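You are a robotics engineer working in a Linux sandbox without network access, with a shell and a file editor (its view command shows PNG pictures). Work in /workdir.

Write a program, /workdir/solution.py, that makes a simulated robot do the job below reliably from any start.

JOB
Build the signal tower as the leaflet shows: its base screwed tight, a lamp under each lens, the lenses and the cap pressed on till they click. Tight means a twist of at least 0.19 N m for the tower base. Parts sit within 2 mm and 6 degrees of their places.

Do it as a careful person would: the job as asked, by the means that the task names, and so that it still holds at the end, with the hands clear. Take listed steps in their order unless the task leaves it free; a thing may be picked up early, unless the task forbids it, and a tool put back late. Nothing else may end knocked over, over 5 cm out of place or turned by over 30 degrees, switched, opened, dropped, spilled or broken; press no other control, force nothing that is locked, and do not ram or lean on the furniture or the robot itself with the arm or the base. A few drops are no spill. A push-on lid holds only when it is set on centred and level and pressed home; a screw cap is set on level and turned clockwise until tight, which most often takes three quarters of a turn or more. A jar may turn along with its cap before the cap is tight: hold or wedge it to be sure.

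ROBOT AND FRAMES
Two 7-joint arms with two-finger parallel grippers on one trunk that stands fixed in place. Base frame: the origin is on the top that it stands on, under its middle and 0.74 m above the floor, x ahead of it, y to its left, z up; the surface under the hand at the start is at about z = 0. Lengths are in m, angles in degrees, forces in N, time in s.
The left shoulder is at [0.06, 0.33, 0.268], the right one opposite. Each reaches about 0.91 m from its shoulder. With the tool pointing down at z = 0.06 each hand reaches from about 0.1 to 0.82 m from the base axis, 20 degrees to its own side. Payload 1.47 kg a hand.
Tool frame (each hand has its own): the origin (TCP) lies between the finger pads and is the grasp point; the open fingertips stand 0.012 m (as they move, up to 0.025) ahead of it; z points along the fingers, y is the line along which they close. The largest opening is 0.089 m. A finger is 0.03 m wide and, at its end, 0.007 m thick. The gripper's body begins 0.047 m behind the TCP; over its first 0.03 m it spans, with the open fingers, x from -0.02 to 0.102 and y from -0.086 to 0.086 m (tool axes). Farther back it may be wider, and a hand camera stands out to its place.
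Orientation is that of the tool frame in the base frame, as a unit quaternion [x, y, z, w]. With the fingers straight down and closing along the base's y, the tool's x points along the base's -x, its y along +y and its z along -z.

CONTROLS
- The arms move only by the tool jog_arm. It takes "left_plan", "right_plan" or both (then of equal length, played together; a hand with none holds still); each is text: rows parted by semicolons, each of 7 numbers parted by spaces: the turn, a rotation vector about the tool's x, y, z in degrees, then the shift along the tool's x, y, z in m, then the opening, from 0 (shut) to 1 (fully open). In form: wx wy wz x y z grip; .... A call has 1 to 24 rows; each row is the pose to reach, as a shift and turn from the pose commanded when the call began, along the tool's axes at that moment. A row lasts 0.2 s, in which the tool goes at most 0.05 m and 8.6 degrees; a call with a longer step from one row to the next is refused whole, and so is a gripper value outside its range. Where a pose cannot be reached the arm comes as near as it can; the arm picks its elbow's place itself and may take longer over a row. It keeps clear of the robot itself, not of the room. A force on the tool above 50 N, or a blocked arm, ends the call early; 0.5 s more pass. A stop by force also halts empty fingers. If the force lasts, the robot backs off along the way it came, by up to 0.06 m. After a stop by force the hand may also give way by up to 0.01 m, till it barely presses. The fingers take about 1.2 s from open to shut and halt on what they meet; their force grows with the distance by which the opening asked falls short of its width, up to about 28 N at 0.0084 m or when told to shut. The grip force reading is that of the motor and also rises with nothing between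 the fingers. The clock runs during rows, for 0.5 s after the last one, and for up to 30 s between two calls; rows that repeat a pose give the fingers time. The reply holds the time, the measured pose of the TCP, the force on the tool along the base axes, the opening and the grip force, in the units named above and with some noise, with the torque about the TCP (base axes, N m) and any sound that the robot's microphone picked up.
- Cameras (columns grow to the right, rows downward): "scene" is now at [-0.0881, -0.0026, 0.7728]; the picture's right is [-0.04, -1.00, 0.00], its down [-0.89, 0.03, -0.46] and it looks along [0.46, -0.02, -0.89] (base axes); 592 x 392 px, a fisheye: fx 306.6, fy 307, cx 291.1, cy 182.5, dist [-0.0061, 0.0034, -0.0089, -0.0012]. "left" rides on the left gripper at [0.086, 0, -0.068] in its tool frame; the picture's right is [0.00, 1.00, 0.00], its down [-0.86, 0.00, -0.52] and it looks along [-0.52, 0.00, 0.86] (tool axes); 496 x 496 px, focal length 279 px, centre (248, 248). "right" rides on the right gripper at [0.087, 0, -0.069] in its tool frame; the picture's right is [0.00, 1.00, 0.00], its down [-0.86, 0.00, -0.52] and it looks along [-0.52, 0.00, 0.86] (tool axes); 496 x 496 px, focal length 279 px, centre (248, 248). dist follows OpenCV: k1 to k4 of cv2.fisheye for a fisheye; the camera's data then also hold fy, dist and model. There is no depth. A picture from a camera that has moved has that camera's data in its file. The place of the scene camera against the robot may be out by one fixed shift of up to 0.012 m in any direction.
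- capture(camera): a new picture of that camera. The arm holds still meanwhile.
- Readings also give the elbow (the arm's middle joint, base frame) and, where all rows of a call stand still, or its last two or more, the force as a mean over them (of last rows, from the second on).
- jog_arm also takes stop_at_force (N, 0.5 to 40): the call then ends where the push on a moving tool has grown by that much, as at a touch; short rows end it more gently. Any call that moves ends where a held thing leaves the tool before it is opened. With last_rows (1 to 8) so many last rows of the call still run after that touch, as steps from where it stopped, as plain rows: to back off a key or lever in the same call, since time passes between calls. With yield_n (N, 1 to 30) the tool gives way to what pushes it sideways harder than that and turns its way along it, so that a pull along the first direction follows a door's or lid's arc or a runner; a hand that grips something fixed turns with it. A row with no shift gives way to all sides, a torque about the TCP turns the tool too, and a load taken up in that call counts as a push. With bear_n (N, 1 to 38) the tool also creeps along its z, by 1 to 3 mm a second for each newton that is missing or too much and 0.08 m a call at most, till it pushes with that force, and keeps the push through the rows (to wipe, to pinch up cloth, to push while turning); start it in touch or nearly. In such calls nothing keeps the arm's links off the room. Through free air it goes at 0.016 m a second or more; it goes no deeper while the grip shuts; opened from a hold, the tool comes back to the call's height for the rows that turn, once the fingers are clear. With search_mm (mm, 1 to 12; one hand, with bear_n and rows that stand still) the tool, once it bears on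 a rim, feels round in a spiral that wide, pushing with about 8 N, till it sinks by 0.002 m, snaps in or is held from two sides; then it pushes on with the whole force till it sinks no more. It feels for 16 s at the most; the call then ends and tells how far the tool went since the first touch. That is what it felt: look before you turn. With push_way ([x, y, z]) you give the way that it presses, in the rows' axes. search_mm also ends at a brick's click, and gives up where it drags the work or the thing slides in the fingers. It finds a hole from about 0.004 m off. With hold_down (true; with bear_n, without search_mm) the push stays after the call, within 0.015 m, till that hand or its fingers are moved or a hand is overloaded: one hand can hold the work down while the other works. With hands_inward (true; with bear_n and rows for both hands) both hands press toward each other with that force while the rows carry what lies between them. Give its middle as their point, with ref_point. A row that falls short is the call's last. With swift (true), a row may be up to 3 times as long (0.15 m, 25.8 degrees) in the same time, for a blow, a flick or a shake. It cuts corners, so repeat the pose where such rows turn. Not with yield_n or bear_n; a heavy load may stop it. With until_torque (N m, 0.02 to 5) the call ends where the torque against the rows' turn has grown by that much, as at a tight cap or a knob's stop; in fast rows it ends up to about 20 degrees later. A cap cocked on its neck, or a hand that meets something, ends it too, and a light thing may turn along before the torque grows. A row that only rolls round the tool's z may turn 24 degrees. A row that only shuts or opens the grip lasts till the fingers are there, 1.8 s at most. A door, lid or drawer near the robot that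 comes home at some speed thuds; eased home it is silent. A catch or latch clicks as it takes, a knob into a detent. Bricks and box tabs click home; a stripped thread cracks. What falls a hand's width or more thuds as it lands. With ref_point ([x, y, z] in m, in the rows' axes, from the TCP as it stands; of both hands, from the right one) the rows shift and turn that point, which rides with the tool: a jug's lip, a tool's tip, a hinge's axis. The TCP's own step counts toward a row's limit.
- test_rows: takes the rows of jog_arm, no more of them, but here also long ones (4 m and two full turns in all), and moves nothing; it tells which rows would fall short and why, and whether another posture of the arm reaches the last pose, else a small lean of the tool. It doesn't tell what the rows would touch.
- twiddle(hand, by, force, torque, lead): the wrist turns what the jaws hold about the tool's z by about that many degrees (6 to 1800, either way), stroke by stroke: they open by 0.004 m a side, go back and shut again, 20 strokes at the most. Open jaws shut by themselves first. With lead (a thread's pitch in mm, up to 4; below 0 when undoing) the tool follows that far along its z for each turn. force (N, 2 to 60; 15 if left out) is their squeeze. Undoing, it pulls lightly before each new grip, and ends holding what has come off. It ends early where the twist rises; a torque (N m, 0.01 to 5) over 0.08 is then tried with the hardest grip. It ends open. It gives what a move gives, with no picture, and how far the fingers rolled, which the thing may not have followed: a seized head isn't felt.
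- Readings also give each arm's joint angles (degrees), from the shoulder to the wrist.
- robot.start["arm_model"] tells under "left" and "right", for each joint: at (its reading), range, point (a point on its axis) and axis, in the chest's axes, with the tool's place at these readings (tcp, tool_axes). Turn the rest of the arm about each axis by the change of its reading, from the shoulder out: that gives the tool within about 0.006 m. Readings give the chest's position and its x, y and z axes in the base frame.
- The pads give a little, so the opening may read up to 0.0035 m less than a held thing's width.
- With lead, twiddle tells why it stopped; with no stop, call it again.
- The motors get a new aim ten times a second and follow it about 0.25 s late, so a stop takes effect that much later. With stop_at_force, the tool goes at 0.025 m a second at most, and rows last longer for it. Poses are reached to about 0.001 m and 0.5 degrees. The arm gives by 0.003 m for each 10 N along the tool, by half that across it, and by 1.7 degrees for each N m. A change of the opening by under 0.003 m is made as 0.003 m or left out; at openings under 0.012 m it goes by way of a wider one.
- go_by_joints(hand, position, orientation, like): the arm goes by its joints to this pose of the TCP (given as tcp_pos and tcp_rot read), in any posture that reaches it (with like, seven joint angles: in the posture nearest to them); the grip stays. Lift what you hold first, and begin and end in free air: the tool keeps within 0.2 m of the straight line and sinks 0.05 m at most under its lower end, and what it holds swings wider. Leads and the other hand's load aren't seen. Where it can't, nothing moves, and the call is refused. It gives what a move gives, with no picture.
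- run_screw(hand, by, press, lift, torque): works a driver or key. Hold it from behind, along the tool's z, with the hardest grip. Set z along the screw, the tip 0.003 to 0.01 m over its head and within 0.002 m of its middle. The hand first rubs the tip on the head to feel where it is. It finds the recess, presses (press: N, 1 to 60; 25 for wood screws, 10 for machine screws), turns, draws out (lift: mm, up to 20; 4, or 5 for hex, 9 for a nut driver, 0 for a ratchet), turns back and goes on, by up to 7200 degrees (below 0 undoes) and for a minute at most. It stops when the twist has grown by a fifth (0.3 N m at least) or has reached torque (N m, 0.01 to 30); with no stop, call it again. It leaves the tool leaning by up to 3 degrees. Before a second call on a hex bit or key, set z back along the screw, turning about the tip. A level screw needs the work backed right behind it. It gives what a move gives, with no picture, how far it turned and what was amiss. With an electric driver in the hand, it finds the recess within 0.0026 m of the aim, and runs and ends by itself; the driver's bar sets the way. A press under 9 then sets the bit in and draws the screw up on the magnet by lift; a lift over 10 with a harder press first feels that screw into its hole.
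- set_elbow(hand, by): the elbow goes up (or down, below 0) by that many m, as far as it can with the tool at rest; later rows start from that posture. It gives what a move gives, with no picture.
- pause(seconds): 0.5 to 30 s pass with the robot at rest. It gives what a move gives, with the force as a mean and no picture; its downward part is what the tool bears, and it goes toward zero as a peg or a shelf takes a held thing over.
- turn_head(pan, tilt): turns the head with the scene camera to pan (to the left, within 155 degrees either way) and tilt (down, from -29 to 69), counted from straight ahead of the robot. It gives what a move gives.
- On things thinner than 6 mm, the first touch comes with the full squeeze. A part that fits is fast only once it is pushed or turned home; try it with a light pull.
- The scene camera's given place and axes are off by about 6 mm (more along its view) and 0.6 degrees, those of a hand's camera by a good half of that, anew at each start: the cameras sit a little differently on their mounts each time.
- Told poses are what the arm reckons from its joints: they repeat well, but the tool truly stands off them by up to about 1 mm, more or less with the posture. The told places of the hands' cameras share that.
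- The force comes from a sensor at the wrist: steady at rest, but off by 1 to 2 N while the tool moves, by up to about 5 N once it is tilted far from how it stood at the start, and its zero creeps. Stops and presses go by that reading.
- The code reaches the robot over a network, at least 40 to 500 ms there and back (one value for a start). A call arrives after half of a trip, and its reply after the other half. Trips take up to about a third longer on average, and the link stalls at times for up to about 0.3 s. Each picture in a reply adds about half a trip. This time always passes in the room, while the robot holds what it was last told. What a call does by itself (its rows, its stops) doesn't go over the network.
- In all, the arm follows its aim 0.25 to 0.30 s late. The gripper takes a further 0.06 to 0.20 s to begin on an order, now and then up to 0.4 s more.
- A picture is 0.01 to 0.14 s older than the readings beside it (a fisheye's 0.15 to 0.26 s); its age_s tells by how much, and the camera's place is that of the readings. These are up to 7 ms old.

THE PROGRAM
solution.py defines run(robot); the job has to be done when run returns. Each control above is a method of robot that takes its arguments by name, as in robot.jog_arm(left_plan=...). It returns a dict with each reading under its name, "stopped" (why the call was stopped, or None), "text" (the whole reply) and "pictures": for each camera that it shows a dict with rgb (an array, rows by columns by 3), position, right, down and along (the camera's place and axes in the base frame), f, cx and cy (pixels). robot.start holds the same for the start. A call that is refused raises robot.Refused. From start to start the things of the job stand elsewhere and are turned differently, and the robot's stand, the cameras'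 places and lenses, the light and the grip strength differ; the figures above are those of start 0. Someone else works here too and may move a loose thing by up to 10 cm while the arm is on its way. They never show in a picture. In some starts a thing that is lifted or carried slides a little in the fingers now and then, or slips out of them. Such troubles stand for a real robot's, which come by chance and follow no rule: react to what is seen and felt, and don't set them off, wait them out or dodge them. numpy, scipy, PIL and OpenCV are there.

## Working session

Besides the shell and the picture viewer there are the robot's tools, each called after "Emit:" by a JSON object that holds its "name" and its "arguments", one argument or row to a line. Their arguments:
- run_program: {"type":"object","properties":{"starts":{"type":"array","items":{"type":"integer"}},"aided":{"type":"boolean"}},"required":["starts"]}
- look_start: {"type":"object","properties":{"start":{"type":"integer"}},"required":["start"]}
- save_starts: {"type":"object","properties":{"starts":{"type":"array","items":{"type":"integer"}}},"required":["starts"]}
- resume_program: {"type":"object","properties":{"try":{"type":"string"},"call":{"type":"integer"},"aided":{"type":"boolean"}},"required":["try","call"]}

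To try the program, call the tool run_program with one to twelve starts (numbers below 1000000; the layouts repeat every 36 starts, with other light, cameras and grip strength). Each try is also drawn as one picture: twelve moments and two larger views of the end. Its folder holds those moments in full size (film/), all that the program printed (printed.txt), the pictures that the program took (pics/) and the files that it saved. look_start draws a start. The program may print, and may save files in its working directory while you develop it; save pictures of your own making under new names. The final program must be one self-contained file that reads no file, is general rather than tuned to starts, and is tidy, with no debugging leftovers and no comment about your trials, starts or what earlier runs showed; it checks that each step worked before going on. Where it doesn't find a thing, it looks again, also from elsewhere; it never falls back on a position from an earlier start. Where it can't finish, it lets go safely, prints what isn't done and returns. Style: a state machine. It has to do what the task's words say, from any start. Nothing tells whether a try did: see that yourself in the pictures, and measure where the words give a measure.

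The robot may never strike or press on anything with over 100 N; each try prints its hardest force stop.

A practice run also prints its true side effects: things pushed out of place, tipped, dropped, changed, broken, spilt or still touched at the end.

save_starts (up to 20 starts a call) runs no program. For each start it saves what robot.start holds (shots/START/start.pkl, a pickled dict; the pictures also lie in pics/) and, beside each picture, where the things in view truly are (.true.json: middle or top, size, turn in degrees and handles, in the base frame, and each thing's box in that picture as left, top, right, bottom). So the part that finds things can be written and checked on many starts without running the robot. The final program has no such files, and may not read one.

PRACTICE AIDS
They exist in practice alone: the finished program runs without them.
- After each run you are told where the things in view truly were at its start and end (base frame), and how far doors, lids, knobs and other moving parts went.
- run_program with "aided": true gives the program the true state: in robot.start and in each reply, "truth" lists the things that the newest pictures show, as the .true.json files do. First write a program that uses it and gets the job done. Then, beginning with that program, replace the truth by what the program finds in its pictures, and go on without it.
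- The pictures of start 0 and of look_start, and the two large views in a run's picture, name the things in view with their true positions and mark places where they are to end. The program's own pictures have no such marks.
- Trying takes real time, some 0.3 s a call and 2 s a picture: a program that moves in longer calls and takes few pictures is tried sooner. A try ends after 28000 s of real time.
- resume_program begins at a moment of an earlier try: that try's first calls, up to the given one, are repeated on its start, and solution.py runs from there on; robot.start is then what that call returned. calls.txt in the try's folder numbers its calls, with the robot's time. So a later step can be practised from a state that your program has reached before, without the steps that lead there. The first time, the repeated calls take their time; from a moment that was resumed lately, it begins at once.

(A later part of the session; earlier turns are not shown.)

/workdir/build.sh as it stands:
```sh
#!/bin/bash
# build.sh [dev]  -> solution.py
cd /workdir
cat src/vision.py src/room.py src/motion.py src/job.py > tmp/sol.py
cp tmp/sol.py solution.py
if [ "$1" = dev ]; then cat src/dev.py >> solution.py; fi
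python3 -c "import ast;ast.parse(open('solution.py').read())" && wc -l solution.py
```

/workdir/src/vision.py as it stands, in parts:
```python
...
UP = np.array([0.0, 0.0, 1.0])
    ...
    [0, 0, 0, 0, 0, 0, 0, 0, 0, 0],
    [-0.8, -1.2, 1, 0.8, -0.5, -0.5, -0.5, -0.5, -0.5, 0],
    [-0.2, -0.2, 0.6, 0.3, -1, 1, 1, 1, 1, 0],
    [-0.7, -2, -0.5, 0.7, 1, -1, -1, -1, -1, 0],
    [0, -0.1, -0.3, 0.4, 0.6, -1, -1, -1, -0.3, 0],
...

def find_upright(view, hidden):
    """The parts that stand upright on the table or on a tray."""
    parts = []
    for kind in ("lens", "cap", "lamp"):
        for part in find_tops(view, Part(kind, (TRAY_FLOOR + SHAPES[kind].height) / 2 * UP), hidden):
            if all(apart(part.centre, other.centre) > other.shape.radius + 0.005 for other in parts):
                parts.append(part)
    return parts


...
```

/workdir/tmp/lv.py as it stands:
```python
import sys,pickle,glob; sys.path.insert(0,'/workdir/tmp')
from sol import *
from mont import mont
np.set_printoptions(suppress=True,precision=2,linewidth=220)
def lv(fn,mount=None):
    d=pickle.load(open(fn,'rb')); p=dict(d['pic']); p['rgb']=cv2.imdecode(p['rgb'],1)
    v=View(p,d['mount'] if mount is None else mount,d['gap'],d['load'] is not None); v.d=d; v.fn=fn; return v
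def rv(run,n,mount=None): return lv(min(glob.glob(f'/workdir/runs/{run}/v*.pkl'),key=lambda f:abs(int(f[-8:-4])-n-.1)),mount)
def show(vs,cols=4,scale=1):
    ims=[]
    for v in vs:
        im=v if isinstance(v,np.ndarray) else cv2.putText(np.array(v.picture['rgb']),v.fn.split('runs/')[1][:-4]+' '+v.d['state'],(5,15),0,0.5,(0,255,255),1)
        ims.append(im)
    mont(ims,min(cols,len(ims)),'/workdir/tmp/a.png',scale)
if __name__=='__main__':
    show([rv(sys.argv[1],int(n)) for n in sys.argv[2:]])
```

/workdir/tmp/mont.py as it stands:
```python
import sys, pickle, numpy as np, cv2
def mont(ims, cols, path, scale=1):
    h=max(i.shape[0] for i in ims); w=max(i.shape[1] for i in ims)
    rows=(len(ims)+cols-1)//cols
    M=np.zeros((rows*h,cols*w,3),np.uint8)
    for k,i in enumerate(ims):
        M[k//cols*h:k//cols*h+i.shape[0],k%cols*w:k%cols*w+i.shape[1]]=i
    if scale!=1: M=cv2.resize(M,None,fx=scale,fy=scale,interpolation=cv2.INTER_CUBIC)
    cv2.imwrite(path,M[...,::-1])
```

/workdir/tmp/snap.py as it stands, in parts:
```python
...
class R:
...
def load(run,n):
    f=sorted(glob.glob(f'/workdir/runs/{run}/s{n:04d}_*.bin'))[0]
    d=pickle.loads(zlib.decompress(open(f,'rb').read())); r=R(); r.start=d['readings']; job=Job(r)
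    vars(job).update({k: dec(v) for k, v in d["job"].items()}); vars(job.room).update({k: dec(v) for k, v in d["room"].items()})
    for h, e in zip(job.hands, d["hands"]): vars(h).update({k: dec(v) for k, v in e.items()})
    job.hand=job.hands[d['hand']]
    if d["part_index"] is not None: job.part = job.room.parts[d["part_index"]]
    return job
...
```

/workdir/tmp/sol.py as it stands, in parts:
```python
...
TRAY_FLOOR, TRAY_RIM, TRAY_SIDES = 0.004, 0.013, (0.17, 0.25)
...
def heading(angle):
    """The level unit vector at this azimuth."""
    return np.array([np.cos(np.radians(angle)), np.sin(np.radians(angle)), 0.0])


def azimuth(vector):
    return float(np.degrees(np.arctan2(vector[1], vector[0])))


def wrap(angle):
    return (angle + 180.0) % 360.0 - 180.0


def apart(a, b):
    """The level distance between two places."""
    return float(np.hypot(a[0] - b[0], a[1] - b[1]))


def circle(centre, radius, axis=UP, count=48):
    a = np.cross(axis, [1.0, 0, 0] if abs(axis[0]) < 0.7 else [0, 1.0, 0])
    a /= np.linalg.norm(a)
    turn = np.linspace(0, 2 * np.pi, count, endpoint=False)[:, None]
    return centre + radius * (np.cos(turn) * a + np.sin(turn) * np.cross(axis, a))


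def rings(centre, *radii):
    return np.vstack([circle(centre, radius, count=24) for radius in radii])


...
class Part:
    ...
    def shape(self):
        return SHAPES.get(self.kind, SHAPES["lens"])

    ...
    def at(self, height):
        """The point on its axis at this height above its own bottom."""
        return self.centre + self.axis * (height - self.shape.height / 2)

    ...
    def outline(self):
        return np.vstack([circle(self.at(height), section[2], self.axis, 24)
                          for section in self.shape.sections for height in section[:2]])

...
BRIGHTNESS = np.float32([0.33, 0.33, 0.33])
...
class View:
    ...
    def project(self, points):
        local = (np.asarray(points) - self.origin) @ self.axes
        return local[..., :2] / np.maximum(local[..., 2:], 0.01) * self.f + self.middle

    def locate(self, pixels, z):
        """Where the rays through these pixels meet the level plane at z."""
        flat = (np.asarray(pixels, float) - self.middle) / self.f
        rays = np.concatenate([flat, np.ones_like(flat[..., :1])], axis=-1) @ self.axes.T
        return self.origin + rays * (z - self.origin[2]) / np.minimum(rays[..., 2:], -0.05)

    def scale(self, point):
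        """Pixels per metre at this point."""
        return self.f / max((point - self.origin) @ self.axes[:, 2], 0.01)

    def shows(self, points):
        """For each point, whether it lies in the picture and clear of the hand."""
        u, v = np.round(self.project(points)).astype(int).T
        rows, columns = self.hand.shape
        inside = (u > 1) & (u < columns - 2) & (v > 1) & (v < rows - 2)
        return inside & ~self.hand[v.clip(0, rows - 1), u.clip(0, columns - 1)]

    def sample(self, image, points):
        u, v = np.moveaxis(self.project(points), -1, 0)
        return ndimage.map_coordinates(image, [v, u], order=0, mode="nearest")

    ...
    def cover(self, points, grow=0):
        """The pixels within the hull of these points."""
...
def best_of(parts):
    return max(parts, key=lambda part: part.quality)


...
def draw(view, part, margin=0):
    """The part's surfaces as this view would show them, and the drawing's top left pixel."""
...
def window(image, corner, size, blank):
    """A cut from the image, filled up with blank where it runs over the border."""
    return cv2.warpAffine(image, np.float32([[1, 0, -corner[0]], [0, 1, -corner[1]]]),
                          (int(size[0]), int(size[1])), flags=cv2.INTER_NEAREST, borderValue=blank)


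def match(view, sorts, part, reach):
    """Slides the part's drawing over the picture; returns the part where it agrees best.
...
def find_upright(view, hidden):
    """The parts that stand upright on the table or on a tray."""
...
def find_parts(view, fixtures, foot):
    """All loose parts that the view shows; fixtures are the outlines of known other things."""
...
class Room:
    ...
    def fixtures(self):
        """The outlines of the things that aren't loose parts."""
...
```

Emit:
{"name": "run_program", "arguments": {
  "starts": [3,9,12],
  "aided": true
}}

```text
start 3: the program ran to its end; ended at 403 s after 171 calls; force stops 0; side effects: none; picture: runs/040_start3/film.png
truly, at the start (base frame, m): weighted tower foot middle [0.25, -0.013, 0.017], turned -98.0 degrees; plug-in lamp middle [0.383, 0.198, 0.02], turned -52.0 degrees; plug-in lamp middle [0.385, 0.243, 0.02], turned -101.0 degrees; plug-in lamp middle [0.26, 0.18, 0.02], turned 47.0 degrees; plug-in lamp middle [0.377, 0.297, 0.016], turned 133.0 degrees; tower base middle [0.266, 0.236, 0.024], turned 90.0 degrees; green lens middle [0.43, -0.251, 0.022], turned 86.0 degrees; blue lens middle [0.25, -0.179, 0.026], turned 90.0 degrees; orange lens middle [0.343, -0.265, 0.026], turned 163.0 degrees; red lens middle [0.25, -0.261, 0.026], turned 90.0 degrees; tower cap middle [0.306, 0.311, 0.01], turned 174.0 degrees; signal tower leaflet middle [0.569, -0.073, 0.133], turned -90.0 degrees; lamp tray middle [0.321, 0.2, 0.007], turned -90.0 degrees; lens tray middle [0.291, -0.22, 0.006], turned -90.0 degrees; box of terminals middle [0.748, -0.169, 0.215], turned -90.0 degrees; box of crimp lugs middle [0.738, -0.015, 0.2], turned -91.0 degrees
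truly, at the end (base frame, m): weighted tower foot middle [0.25, -0.013, 0.017], turned -98.0 degrees; plug-in lamp middle [0.383, 0.198, 0.02], turned -52.0 degrees; plug-in lamp middle [0.385, 0.243, 0.02], turned -101.0 degrees; plug-in lamp middle [0.26, 0.18, 0.02], turned 47.0 degrees; plug-in lamp middle [0.377, 0.297, 0.016], turned 133.0 degrees; tower base middle [0.115, 0.091, 0.025], turned -50.0 degrees; green lens middle [0.481, -0.451, 0.022], turned -54.0 degrees; blue lens middle [0.408, -0.072, 0.022], turned -10.0 degrees; orange lens middle [0.432, -0.36, 0.025], turned -10.0 degrees; red lens middle [0.294, -0.433, 0.025], turned -10.0 degrees; tower cap middle [0.481, 0.366, 0.01], turned 160.0 degrees; lens tray middle [0.291, -0.22, 0.006], turned -90.0 degrees; orange work t-shirt middle [0.273, 0.519, 0.04], its own corners (two of the hem, then the upper outer ends) [[0.151, 0.522, 0.002], [0.282, 0.531, 0.002], [0.175, 0.406, 0.009], [0.187, 0.583, 0.001]], the middle of its top edge [0.388, 0.493, 0.005], 14% lying open; box of wall plugs middle [0.743, -0.486, 0.18], turned -91.0 degrees; box of wall plugs middle [0.743, -0.483, 0.26], turned -90.0 degrees; box of terminals middle [0.748, -0.631, 0.165], turned -91.0 degrees
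[('base', array([120.,  96.,  22.]), [0.77, 0.64, -0.0]), ('cap', array([480., 360.,  10.]), [-0.0, 0.0, -1.0]), ('red', array([ 288., -432.,   24.]), [0.17, 0.99, 0.0]), ('orange', array([ 432., -360.,   22.]), [-0.18, -0.98, 0.0]), ('blue', array([408., -71.,  21.]), [-0.0, 0.0, -1.0]), ('green', array([ 480., -456.,   21.]), [0.0, 0.0, -1.0])]

start 9: the program ran to its end; ended at 440 s after 177 calls; force stops 0; side effects: none; picture: runs/040_start9/film.png
truly, at the start (base frame, m): weighted tower foot middle [0.326, -0.009, 0.017], turned 72.0 degrees; plug-in lamp middle [0.316, 0.314, 0.016], turned 110.0 degrees; plug-in lamp middle [0.231, 0.187, 0.02], turned 35.0 degrees; plug-in lamp middle [0.368, 0.175, 0.02], turned 8.0 degrees; plug-in lamp middle [0.286, 0.21, 0.02], turned 80.0 degrees; tower base middle [0.142, 0.226, 0.02], turned -112.0 degrees; green lens middle [0.326, -0.235, 0.026], turned 3.0 degrees; blue lens middle [0.25, -0.179, 0.026], turned 90.0 degrees; orange lens middle [0.408, -0.186, 0.022], turned -37.0 degrees; red lens middle [0.25, -0.261, 0.026], turned 90.0 degrees; tower cap middle [0.378, 0.234, 0.014], turned 144.0 degrees; signal tower leaflet middle [0.561, -0.01, 0.133], turned -90.0 degrees; box of terminals middle [0.748, -0.169, 0.215], turned -90.0 degrees; lens tray middle [0.291, -0.22, 0.006], turned -90.0 degrees; box of crimp lugs middle [0.738, -0.015, 0.2], turned -91.0 degrees; lamp tray middle [0.321, 0.2, 0.007], turned -90.0 degrees
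truly, at the end (base frame, m): 
green the fingers met something over the green
[('base', array([144.,  48.,  23.]), [0.94, -0.34, 0.0]), ('cap', array([528., 313.,  23.]), [0.5, 0.87, 0.0]), ('red', array([ 288., -456.,   23.]), [-0.0, -0.0, -1.0]), ('blue', array([144., -96.,  26.]), [0.94, 0.34, 0.0]), ('orange', array([ 409., -383.,   24.]), [0.18, 0.98, -0.0])]

start 12: the program ran to its end; ended at 451 s after 181 calls; force stops 0; side effects: none; picture: runs/040_start12/film.png
truly, at the start (base frame, m): weighted tower foot middle [0.341, -0.108, 0.017], turned 57.0 degrees; plug-in lamp middle [0.248, 0.084, 0.02], turned -96.0 degrees; plug-in lamp middle [0.313, 0.058, 0.02], turned -179.0 degrees; plug-in lamp middle [0.317, 0.156, 0.02], turned -165.0 degrees; plug-in lamp middle [0.429, 0.076, 0.02], turned -96.0 degrees; tower base middle [0.232, 0.151, 0.024], turned 172.0 degrees; green lens middle [0.317, -0.31, 0.026], turned -84.0 degrees; blue lens middle [0.242, -0.284, 0.026], turned -22.0 degrees; orange lens middle [0.405, -0.309, 0.022], turned 44.0 degrees; red lens middle [0.25, -0.361, 0.026], turned 90.0 degrees; tower cap middle [0.392, 0.214, 0.01], turned 109.0 degrees; lens tray middle [0.291, -0.32, 0.006], turned -90.0 degrees; signal tower leaflet middle [0.561, -0.11, 0.133], turned -90.0 degrees; box of terminals middle [0.748, -0.269, 0.215], turned -90.0 degrees; lamp tray middle [0.321, 0.1, 0.007], turned -90.0 degrees; box of terminals middle [0.748, -0.267, 0.165], turned -91.0 degrees
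truly, at the end (base frame, m): weighted tower foot middle [0.341, -0.108, 0.017], turned 57.0 degrees; plug-in lamp middle [0.248, 0.084, 0.02], turned -96.0 degrees; plug-in lamp middle [0.313, 0.058, 0.02], turned -179.0 degrees; plug-in lamp middle [0.317, 0.156, 0.02], turned -165.0 degrees; plug-in lamp middle [0.429, 0.076, 0.02], turned -96.0 degrees; tower base middle [0.118, 0.096, 0.025], turned 130.0 degrees; green lens middle [0.381, -0.511, 0.022], turned 94.0 degrees; orange lens middle [0.518, -0.411, 0.025], turned 170.0 degrees; red lens middle [0.262, -0.503, 0.025], turned -30.0 degrees; tower cap middle [0.454, 0.28, 0.01], turned -111.0 degrees; lens tray middle [0.291, -0.32, 0.006], turned -90.0 degrees; orange work t-shirt middle [0.273, 0.419, 0.04], its own corners (two of the hem, then the upper outer ends) [[0.151, 0.422, 0.002], [0.282, 0.431, 0.002], [0.175, 0.306, 0.009], [0.187, 0.483, 0.001]], the middle of its top edge [0.388, 0.393, 0.005], 14% lying open; signal tower leaflet middle [0.561, -0.11, 0.133], turned -90.0 degrees; box of terminals middle [0.748, -0.269, 0.215], turned -90.0 degrees; box of terminals middle [0.748, -0.267, 0.165], turned -91.0 degrees; box of crimp lugs middle [0.738, -0.115, 0.2], turned -91.0 degrees
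[('base', array([120.,  96.,  32.]), [0.76, 0.65, 0.0]), ('cap', array([456., 288.,  10.]), [0.0, 0.0, -1.0]), ('red', array([ 264., -504.,   31.]), [0.5, 0.86, -0.0]), ('green', array([ 385., -504.,   19.]), [-0.0, 0.0, -1.0]), ('blue', array([ 169., -552.,   34.]), [0.0, 0.0, -1.0]), ('orange', array([ 505., -408.,   35.]), [-0.17, -0.98, -0.0])]
```

```bash
cd /workdir/tmp; export OMP_NUM_THREADS=1; cat > fallen_set.py <<'E'
from lv import *
import snap,os
KN={'tower cap':'cap','tower base':'base','green lens':'green','blue lens':'blue','red lens':'red','orange lens':'orange','plug-in lamp':'lamp'}
def samples():
    S=[]
    for run in sorted(os.path.basename(r) for r in glob.glob('/workdir/runs/040_*')+glob.glob('/workdir/runs/038_*')):
        snaps=sorted(int(os.path.basename(f)[1:5]) for f in glob.glob(f'/workdir/runs/{run}/s*.bin')); seen={}
        for f in sorted(glob.glob(f'/workdir/runs/{run}/v*.pkl')):
            d=pickle.load(open(f,'rb')); n=int(f[-8:-4])
            if d['state'] not in('SEARCH','APPROACH'): continue
            T=[t for t in d['truth'] if t['name'] in KN and t['tilt']>45 and t['name']!='plug-in lamp']
            if not T: continue
            key=tuple(np.round(d['pos']*50))+tuple(np.round(T[0]['centre'],2))
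            if key in seen: continue
            seen[key]=1; S.append((run,n,max(s for s in snaps if s<n),T))
    return S
def get(s):
    job=snap.load(s[0],s[2]); return job,rv(s[0],s[1])
if __name__=='__main__':
    S=samples(); pickle.dump(S,open('fallen.pkl','wb')); print(len(S))
E
python3 fallen_set.py; cat > t23.py <<'E'
from fallen_set import *
from multiprocessing import Pool
def one(s):
    job,v=get(s); got=find_parts(v,job.room.fixtures(),job.room.foot); out=[]
    for t in s[3]:
        c=np.array(t['centre'])
        if not v.shows(rings(c,.04)).all() or apart(c,v.origin)>.8*v.origin[2]: continue
        g=sorted([q for q in got if apart(q.centre,c)<.035],key=lambda q:apart(q.centre,c)); want='I' if t['tilt']>135 else 'L'
        r=g and ('U' if g[0].upright else 'L' if g[0].lying else 'I') or '-'
        px=np.round(v.project(c)).astype(int); rad=int(0.05*v.scale(c)); im=np.array(v.picture['rgb'])
        if g:
            q=g[0]; m=np.uint8(v.cover(q.outline(),1)); cv2.drawContours(im,cv2.findContours(m,0,1)[0],-1,(0,255,255),1)
            cv2.polylines(im,[np.round(v.project(circle(q.at(q.shape.height),.012,q.axis))).astype(np.int32)],True,(255,0,255),1)
        a=cv2.resize(window(im,px-rad,(2*rad,2*rad),0),(130,130),interpolation=cv2.INTER_AREA)
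        ok=r==want and g[0].kind==KN[t['name']]
        cv2.putText(a,f"{s[0][2]}_{s[0][9:]}:{s[1]} {want}{r}"+(f" {g[0].kind[:3]}" if g else ""),(2,10),0,0.35,(0,255,0) if ok else (255,255,255),1)
        out.append((KN[t['name']],want,r,ok,v.scale(c)>1200,apart(g[0].centre,c) if g else np.nan,a))
    return out
if __name__=='__main__':
    with Pool(2) as P: R=sum(P.map(one,pickle.load(open('fallen.pkl','rb'))),[])
    for k in sorted({r[:2] for r in R}):
        for near in (0,1):
            x=[r for r in R if r[:2]==k and r[4]==near]
            if x: print(k,'near' if near else 'far ',''.join(r[2] if r[3] or r[2]!=r[1] else r[2].lower() for r in x),'err max %.1f'%(1000*max([r[5] for r in x if r[3]] or [0])),end=' | ')
        print()
    R.sort(key=lambda r:(r[3] if os.environ.get('BAD') else 0,r[0],r[1]))
    mont([r[6] for r in R if (r[4] or os.environ.get('BAD'))][:int(os.environ.get('N',96))],12,'a.png',1)
E
time python3 t23.py
```

```text
55
('base', 'L') far  L err max 3.0 | ('base', 'L') near L err max 0.9 | 
('blue', 'I') far  IIII err max 5.5 | ('blue', 'I') near IIII err max 6.9 | 
('blue', 'L') far  I err max 0.0 | ('blue', 'L') near ILII err max 3.6 | 
('cap', 'I') far  U err max 0.0 | ('cap', 'I') near UU err max 0.0 | 
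('green', 'I') far  II err max 2.0 | ('green', 'I') near IIII err max 2.9 | 
('orange', 'I') far  I err max 2.8 | ('orange', 'I') near II err max 1.2 | 
('orange', 'L') far  ILIL err max 5.8 | ('orange', 'L') near III err max 0.0 | 
('red', 'L') far  II err max 0.0 | ('red', 'L') near II err max 0.0 | 
real	0m36.484s
user	0m46.964s
sys	0m1.416s
```

View /workdir/tmp/a.png

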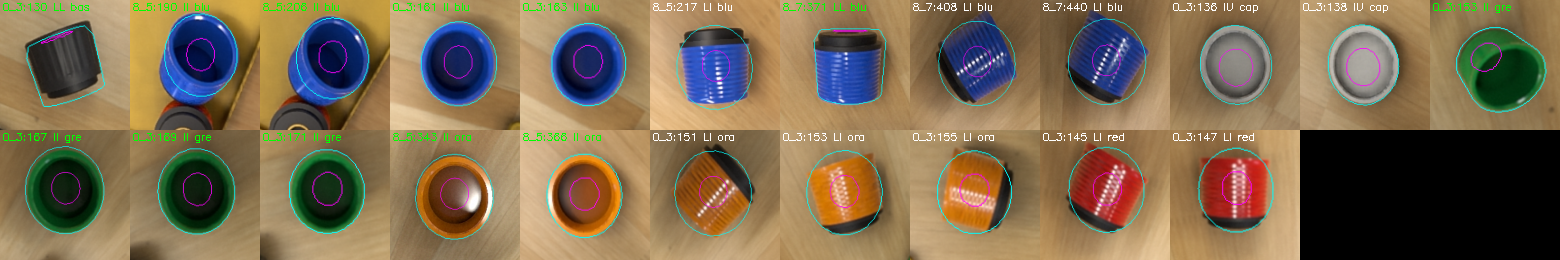

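```bash
cd /workdir/runs; for r in 040_*; do ls $r | grep -c '^v'; tail -5 $r/log.txt | cut -c1-200; done; cd ../tmp; python3 -c "
import pickle,collections
print(collections.Counter(s[0] for s in pickle.load(open('fallen.pkl','rb'))))"
```

```text
40
 #177 look right
 #178 t447 jog r r12  p[ 460.1 -464.6  153.1] y52 l0 F[-0.1  0.2  0.1] Tz0.01 g66.0 [-41, -3, 22, 134, 2, 50, -72] 
 #179 look right
 #180 t450 jog r r12  p[ 436.7 -399.9  192.3] y-6 l0 F[0.2 0.2 0. ] Tz0.01 g66.0 [-45, -17, 33, 138, 11, 57, -13] 
 #181 look right
40
 #167 look right
 #168 t401 jog r r8  p[ 415.4 -426.   134.9] y-24 l-0 F[-0.1 -0.3  0.6] Tz-0.01 g66.0 [15, -13, -30, 146, -9, 46, 16] 
 #169 look right
 #170 t403 jog r r6  p[ 413.9 -439.9  175.7] y-14 l-0 F[-0.1 -0.3  0.6] Tz0.00 g66.0  
 #171 look right
36
 #173 look right
 #174 t436 jog r r12  p[ 339.1 -400.2  141.2] y14 l0 F[ 0.1  0.3 -0.1] Tz0.00 g66.0 [29, -40, -44, 158, -32, 58, -2] 
 #175 look right
 #176 t439 jog r r8  p[ 343.2 -363.   181.3] y-17 l-0 F[ 0.3 -0.1  0.2] Tz0.00 g65.5 [26, -40, -30, 155, -22, 63, 29] 
 #177 look right
Counter({'040_start3': 23, '038_start7': 20, '038_start5': 9, '038_start6': 3})
```

```bash
cd /workdir/tmp; python3 - <<'E'
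from lv import *
for run in ('040_start9','040_start12'):
    for f in sorted(glob.glob(f'/workdir/runs/{run}/v*.pkl'))[-3:]:
        d=pickle.load(open(f,'rb')); print(f[-20:],d['state'],d['truth'] and [(t['name'],t['tilt']) for t in d['truth']][:5])
    print(glob.glob(f'/workdir/runs/{run}/s*'))
E
ls ../runs | tail -4
```

```text
040_start9/v0173.pkl SEARCH []
040_start9/v0175.pkl SEARCH []
040_start9/v0177.pkl SEARCH []
['/workdir/runs/040_start9/solution.py', '/workdir/runs/040_start9/s0135_SEARCH.bin', '/workdir/runs/040_start9/s0004_SURVEY.bin', '/workdir/runs/040_start9/s0021_CALIBRATE.bin']
40_start12/v0177.pkl SEARCH []
40_start12/v0179.pkl SEARCH []
40_start12/v0181.pkl SEARCH []
['/workdir/runs/040_start12/solution.py', '/workdir/runs/040_start12/s0131_SEARCH.bin', '/workdir/runs/040_start12/s0004_SURVEY.bin', '/workdir/runs/040_start12/s0021_CALIBRATE.bin']
039_start3
040_start12
040_start3
040_start9
```

```bash
cd /workdir/tmp; export OMP_NUM_THREADS=1; python3 - <<'E'
s=open('fallen_set.py').read()
s=s.replace("            if not T: continue\n","""            if run[:3]=='040':
                T=[dict(name={v:k for k,v in KN.items()}[k],centre=c*[1,1,0]+[0,0,.023 if k!='cap' or abs(a[2])<.5 else .01],tilt=180 if a[2]<-.5 else 90,az=azimuth(a)) for k,c,a in pickle.load(open(f'/workdir/runs/{run}/made.pkl','rb'))]
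            if not T: continue
""")
open('fallen_set.py','w').write(s)
s=open('t23.py').read()
s=s.replace("        ok=r==want and g[0].kind==KN[t['name']]\n","        ok=r==want and g[0].kind==KN[t['name']] and (r!='L' or 'az' not in t or abs(wrap(azimuth(g[0].axis)-t['az']))<25)\n")
open('t23.py','w').write(s)
E
python3 fallen_set.py; cat > t24.py <<'E'
from fallen_set import *
S=pickle.load(open('fallen.pkl','rb')); ims=[]
def prof(v,p):
    g=v.rgb@BRIGHTNESS
    pr=np.array([v.sample(g,circle(p.at(.0195),r)) for r in (.004,.010,.014,.017,.019,.021,.0228)])
    return np.round(100*np.median(pr,axis=1)/np.median(pr[:2])).astype(int), np.round(100*np.percentile(pr[2:6].min(axis=0),[25,50])/np.median(pr[:2])).astype(int)
def crop(v,c):
    px=np.round(v.project(c)).astype(int); rad=int(0.04*v.scale(c)); return cv2.resize(window(np.array(v.picture['rgb']),px-rad,(2*rad,2*rad),0),(150,150),interpolation=cv2.INTER_CUBIC)
for s in S:
    for t in s[3]:
        if t['name']=='tower cap':
            job,v=get(s); c=np.array(t['centre'])
            if not v.shows(rings(c,.04)).all() or apart(c,v.origin)>.8*v.origin[2]: continue
            g=[q for q in find_parts(v,job.room.fixtures(),job.room.foot) if apart(q.centre,c)<.04]
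            ims.append(crop(v,c)); print('inv' if t['tilt']>135 else 'ly',s[:2],'%.1f'%(v.scale(c)/1000),g and (g[0].kind,g[0].upright,*prof(v,g[0])))
k=0
for run in ('037_start37','037_start49','037_start56','037_start61','037_start66','037_start70'):
    fs=sorted(glob.glob(f'/workdir/runs/{run}/v*.pkl'))
    for f in [fs[0],[f for f in fs if pickle.load(open(f,'rb'))['state']=='APPROACH'][-2]]:
        v=lv(f); c=[np.array(t['centre']) for t in v.d['truth'] if t['name']=='tower cap']
        g=c and [q for q in find_upright(v,v.hand) if q.kind=='cap' and apart(q.centre,c[0])<.03]
        if g: ims.append(crop(v,c[0])); print('up',f[-20:],'%.1f'%(v.scale(c[0])/1000),*prof(v,g[0]))
mont(ims,10,'a.png',1)
E
python3 t24.py
```

```text
99
inv ('040_start12', 142) 0.7 ('cap', np.True_, array([101,  97,  91,  86,  83,  83,  97]), array([69, 81]))
inv ('040_start12', 146) 1.8 ('cap', np.True_, array([100, 100,  92,  77,  70,  70, 109]), array([52, 63]))
inv ('040_start12', 148) 1.4 ('cap', np.True_, array([101,  98,  87,  74,  68,  74, 108]), array([49, 67]))
inv ('040_start3', 132) 0.8 ('cap', np.True_, array([100,  97,  89,  82,  79,  83, 103]), array([62, 76]))
inv ('040_start3', 136) 1.9 ('cap', np.True_, array([100,  98,  90,  77,  65,  69, 109]), array([52, 60]))
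inv ('040_start3', 138) 1.5 ('cap', np.True_, array([101,  97,  90,  78,  70,  70, 105]), array([59, 65]))
ly ('040_start9', 146) 0.8 ('cap', np.False_, array([102,  99, 101, 102, 103,  96,  93]), array([81, 94]))
ly ('040_start9', 148) 2.0 ('cap', np.False_, array([106,  96,  92,  94,  93,  94,  91]), array([79, 88]))
ly ('040_start9', 150) 1.6 ('cap', np.False_, array([101,  98,  93,  94,  95,  95,  92]), array([78, 88]))
ly ('040_start9', 152) 1.4 ('cap', np.False_, array([100,  99,  95,  94,  95,  96,  93]), array([83, 89]))
up 37_start37/v0006.pkl 0.9 [100 100 100  99  99 101  98] [98 99]
up 37_start37/v0355.pkl 2.2 [100 100 100 100 100 100  95] [96 99]
up 37_start49/v0006.pkl 0.8 [100 100 101 101 102 102 104] [ 99 100]
up 37_start49/v0375.pkl 2.3 [100 101 103 105 106 106 106] [100 103]
up 37_start56/v0006.pkl 0.9 [100 100 100 100 100 101 100] [98 99]
up 37_start56/v0372.pkl 2.1 [100 100 101 101 101 101 101] [ 93 100]
up 37_start61/v0006.pkl 0.9 [100 100 100 100 100 100  93] [97 99]
up 37_start61/v0371.pkl 2.0 [100 101 101 100 101 103 102] [ 92 100]
up 37_start66/v0006.pkl 0.9 [100 100 100 100 100 101  99] [98 99]
up 37_start66/v0359.pkl 2.2 [100 100  99  99  99  98  99] [93 98]
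up 37_start70/v0006.pkl 0.9 [100 100  99  99  99  99  95] [96 98]
up 37_start70/v0365.pkl 2.1 [100 100  99  99  99  99 100] [94 98]
```

```bash
cd /workdir; python3 - <<'E'
s=open('src/vision.py').read()
s=s.replace('''    [-0.8, -1.2, 1, 0.8, -0.5, -0.5, -0.5, -0.5, -0.5, 0],
    [-0.2, -0.2, 0.6, 0.3, -1, 1, 1, 1, 1, 0],
''','''    [-1, -1, 1, 0.7, -0.3, -0.5, -0.5, -0.5, -0.5, 0],
    [-1, -1, 1, 0.7, -0.3, 1, 1, 1, 1, 0],
''')
s=s.replace('''def find_upright(view, hidden):
    """The parts that stand upright on the table or on a tray."""
''','''def is_hollow(view, cap):
    """Whether the cap shows its inside, which darkens toward the rim."""
    middle, outer = (np.median(view.sample(view.rgb @ BRIGHTNESS, rings(cap.top, *radii)))
                     for radii in ((0.004, 0.010), (0.017, 0.019)))
    return outer < 0.92 * middle


def find_upright(view, hidden):
    """The parts that stand on the table or on a tray; only the cap may be on its head."""
''')
s=s.replace('''for other in parts):
                parts.append(part)
    return parts
''','''for other in parts):
                parts.append(replace(part, axis=-UP) if kind == "cap" and is_hollow(view, part) else part)
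    return parts
''')
open('src/vision.py','w').write(s)
E
./build.sh; cd tmp; export OMP_NUM_THREADS=1; BAD=1 N=48 python3 t23.py
```

```text
1702 solution.py
('base', 'L') far  lll err max 0.0 | ('base', 'L') near LIIllllI err max 0.5 | 
('blue', 'I') far  IIIIII err max 10.0 | ('blue', 'I') near IIIIIIII err max 9.0 | 
('blue', 'L') far  III err max 0.0 | ('blue', 'L') near IILLII err max 1.5 | 
('cap', 'I') far  II err max 9.6 | ('cap', 'I') near IIII err max 8.8 | 
('cap', 'L') far  L err max 2.7 | ('cap', 'L') near LLL err max 5.8 | 
('green', 'I') far  IIII err max 10.7 | ('green', 'I') near IIIIII err max 7.1 | 
('orange', 'I') far  I err max 2.8 | ('orange', 'I') near II err max 1.8 | 
('orange', 'L') far  IIILILLI err max 5.8 | ('orange', 'L') near LLLILLL err max 16.7 | 
('red', 'I') far  II err max 2.3 | ('red', 'I') near II err max 1.0 | 
('red', 'L') far  ILLLL err max 9.7 | ('red', 'L') near LLLLL err max 6.9 | 
```

View /workdir/tmp/a.png

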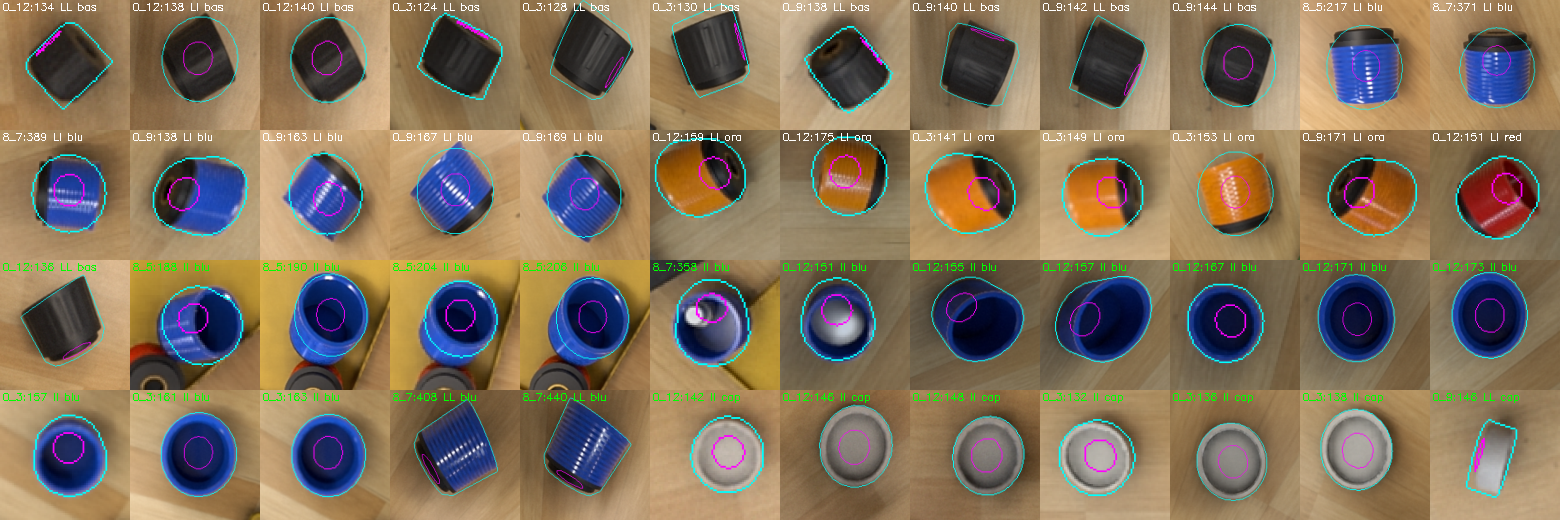

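```bash
cd /workdir/tmp; export OMP_NUM_THREADS=1; cat > t25.py <<'E'
from fallen_set import *
PAL=np.uint8([[150,110,70],[230,200,30],[10,10,10],[120,120,120],[255,255,255],[0,200,0],[0,0,255],[255,0,0],[255,130,0],[255,0,255]])
S=pickle.load(open('fallen.pkl','rb')); ims=[]
for run,n,name in (('038_start7',371,'blue lens'),('040_start9',167,'blue lens'),('040_start3',153,'orange lens'),('040_start3',128,'tower base'),('040_start12',138,'tower base')):
    s=[s for s in S if s[:2]==(run,n)][0]; job,v=get(s); c=np.array([t for t in s[3] if t['name']==name][0]['centre']); px=v.project(c)
    def attempt(axis,kind='lens'):
        part = Part(kind, np.zeros(3), axis); part.centre = v.locate(px, TRAY_FLOOR / 2 + part.half_height)
        return match(v, v.sorts, part, int(0.015 * v.scale(part.centre)) + 2)
    kind='base' if 'base' in name else 'lens'
    L=[attempt(heading(a),kind) for a in range(0,360,20)]; I=attempt(-UP,kind); print(n,np.array([p.quality for p in L]),I.quality)
    u=np.round(px).astype(int); rad=int(0.05*v.scale(c))
    for p in (best_of(L),I):
        d,co=draw(v,p); im=PAL[v.sorts].copy(); m=window(d,-co,v.sorts.shape[::-1],0); im[(m!=np.roll(m,1,0))|(m!=np.roll(m,1,1))]=(0,255,255)
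        ims.append(cv2.resize(window(im,u-rad,(2*rad,2*rad),0),(300,300),interpolation=cv2.INTER_NEAREST))
mont(ims,6,'a.png',1)
E
python3 t25.py
```

```text
371 [0.71 0.69 0.81 0.94 0.8  0.67 0.69 0.72 0.75 0.66 0.64 0.73 0.8  0.74 0.65 0.68 0.79 0.76] 0.9680654561529505
167 [0.84 0.98 0.81 0.68 0.66 0.63 0.62 0.51 0.48 0.54 0.58 0.53 0.56 0.63 0.78 0.79 0.72 0.72] 0.991044267906414
153 [0.25 0.18 0.15 0.22 0.27 0.25 0.18 0.23 0.34 0.36 0.33 0.34 0.48 0.64 0.47 0.35 0.31 0.33] 0.6243413113346666
128 [0.88 0.98 1.17 0.98 0.87 0.9  0.98 1.03 0.91 0.89 0.99 1.13 0.98 0.88 0.9  1.01 1.01 0.92] 1.0662110784876304
138 [0.8  0.88 0.99 0.89 0.79 0.8  0.88 0.91 0.82 0.8  0.89 0.97 0.89 0.8  0.81 0.9  0.9  0.82] 0.9448907761551153
```

```bash
cd /workdir && ls && wc -l src/*.py && cat build.sh
```

```text
build.sh
chaos.sh
pics
resume.sh
runs
shots
solution.py
src
start0
tmp
   99 src/dev.py
  582 src/job.py
  245 src/motion.py
  179 src/room.py
  696 src/vision.py
 1801 total
#!/bin/bash
# build.sh [dev]  -> solution.py
cd /workdir
cat src/vision.py src/room.py src/motion.py src/job.py > tmp/sol.py
cp tmp/sol.py solution.py
if [ "$1" = dev ]; then cat src/dev.py >> solution.py; fi
python3 -c "import ast;ast.parse(open('solution.py').read())" && wc -l solution.py
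```

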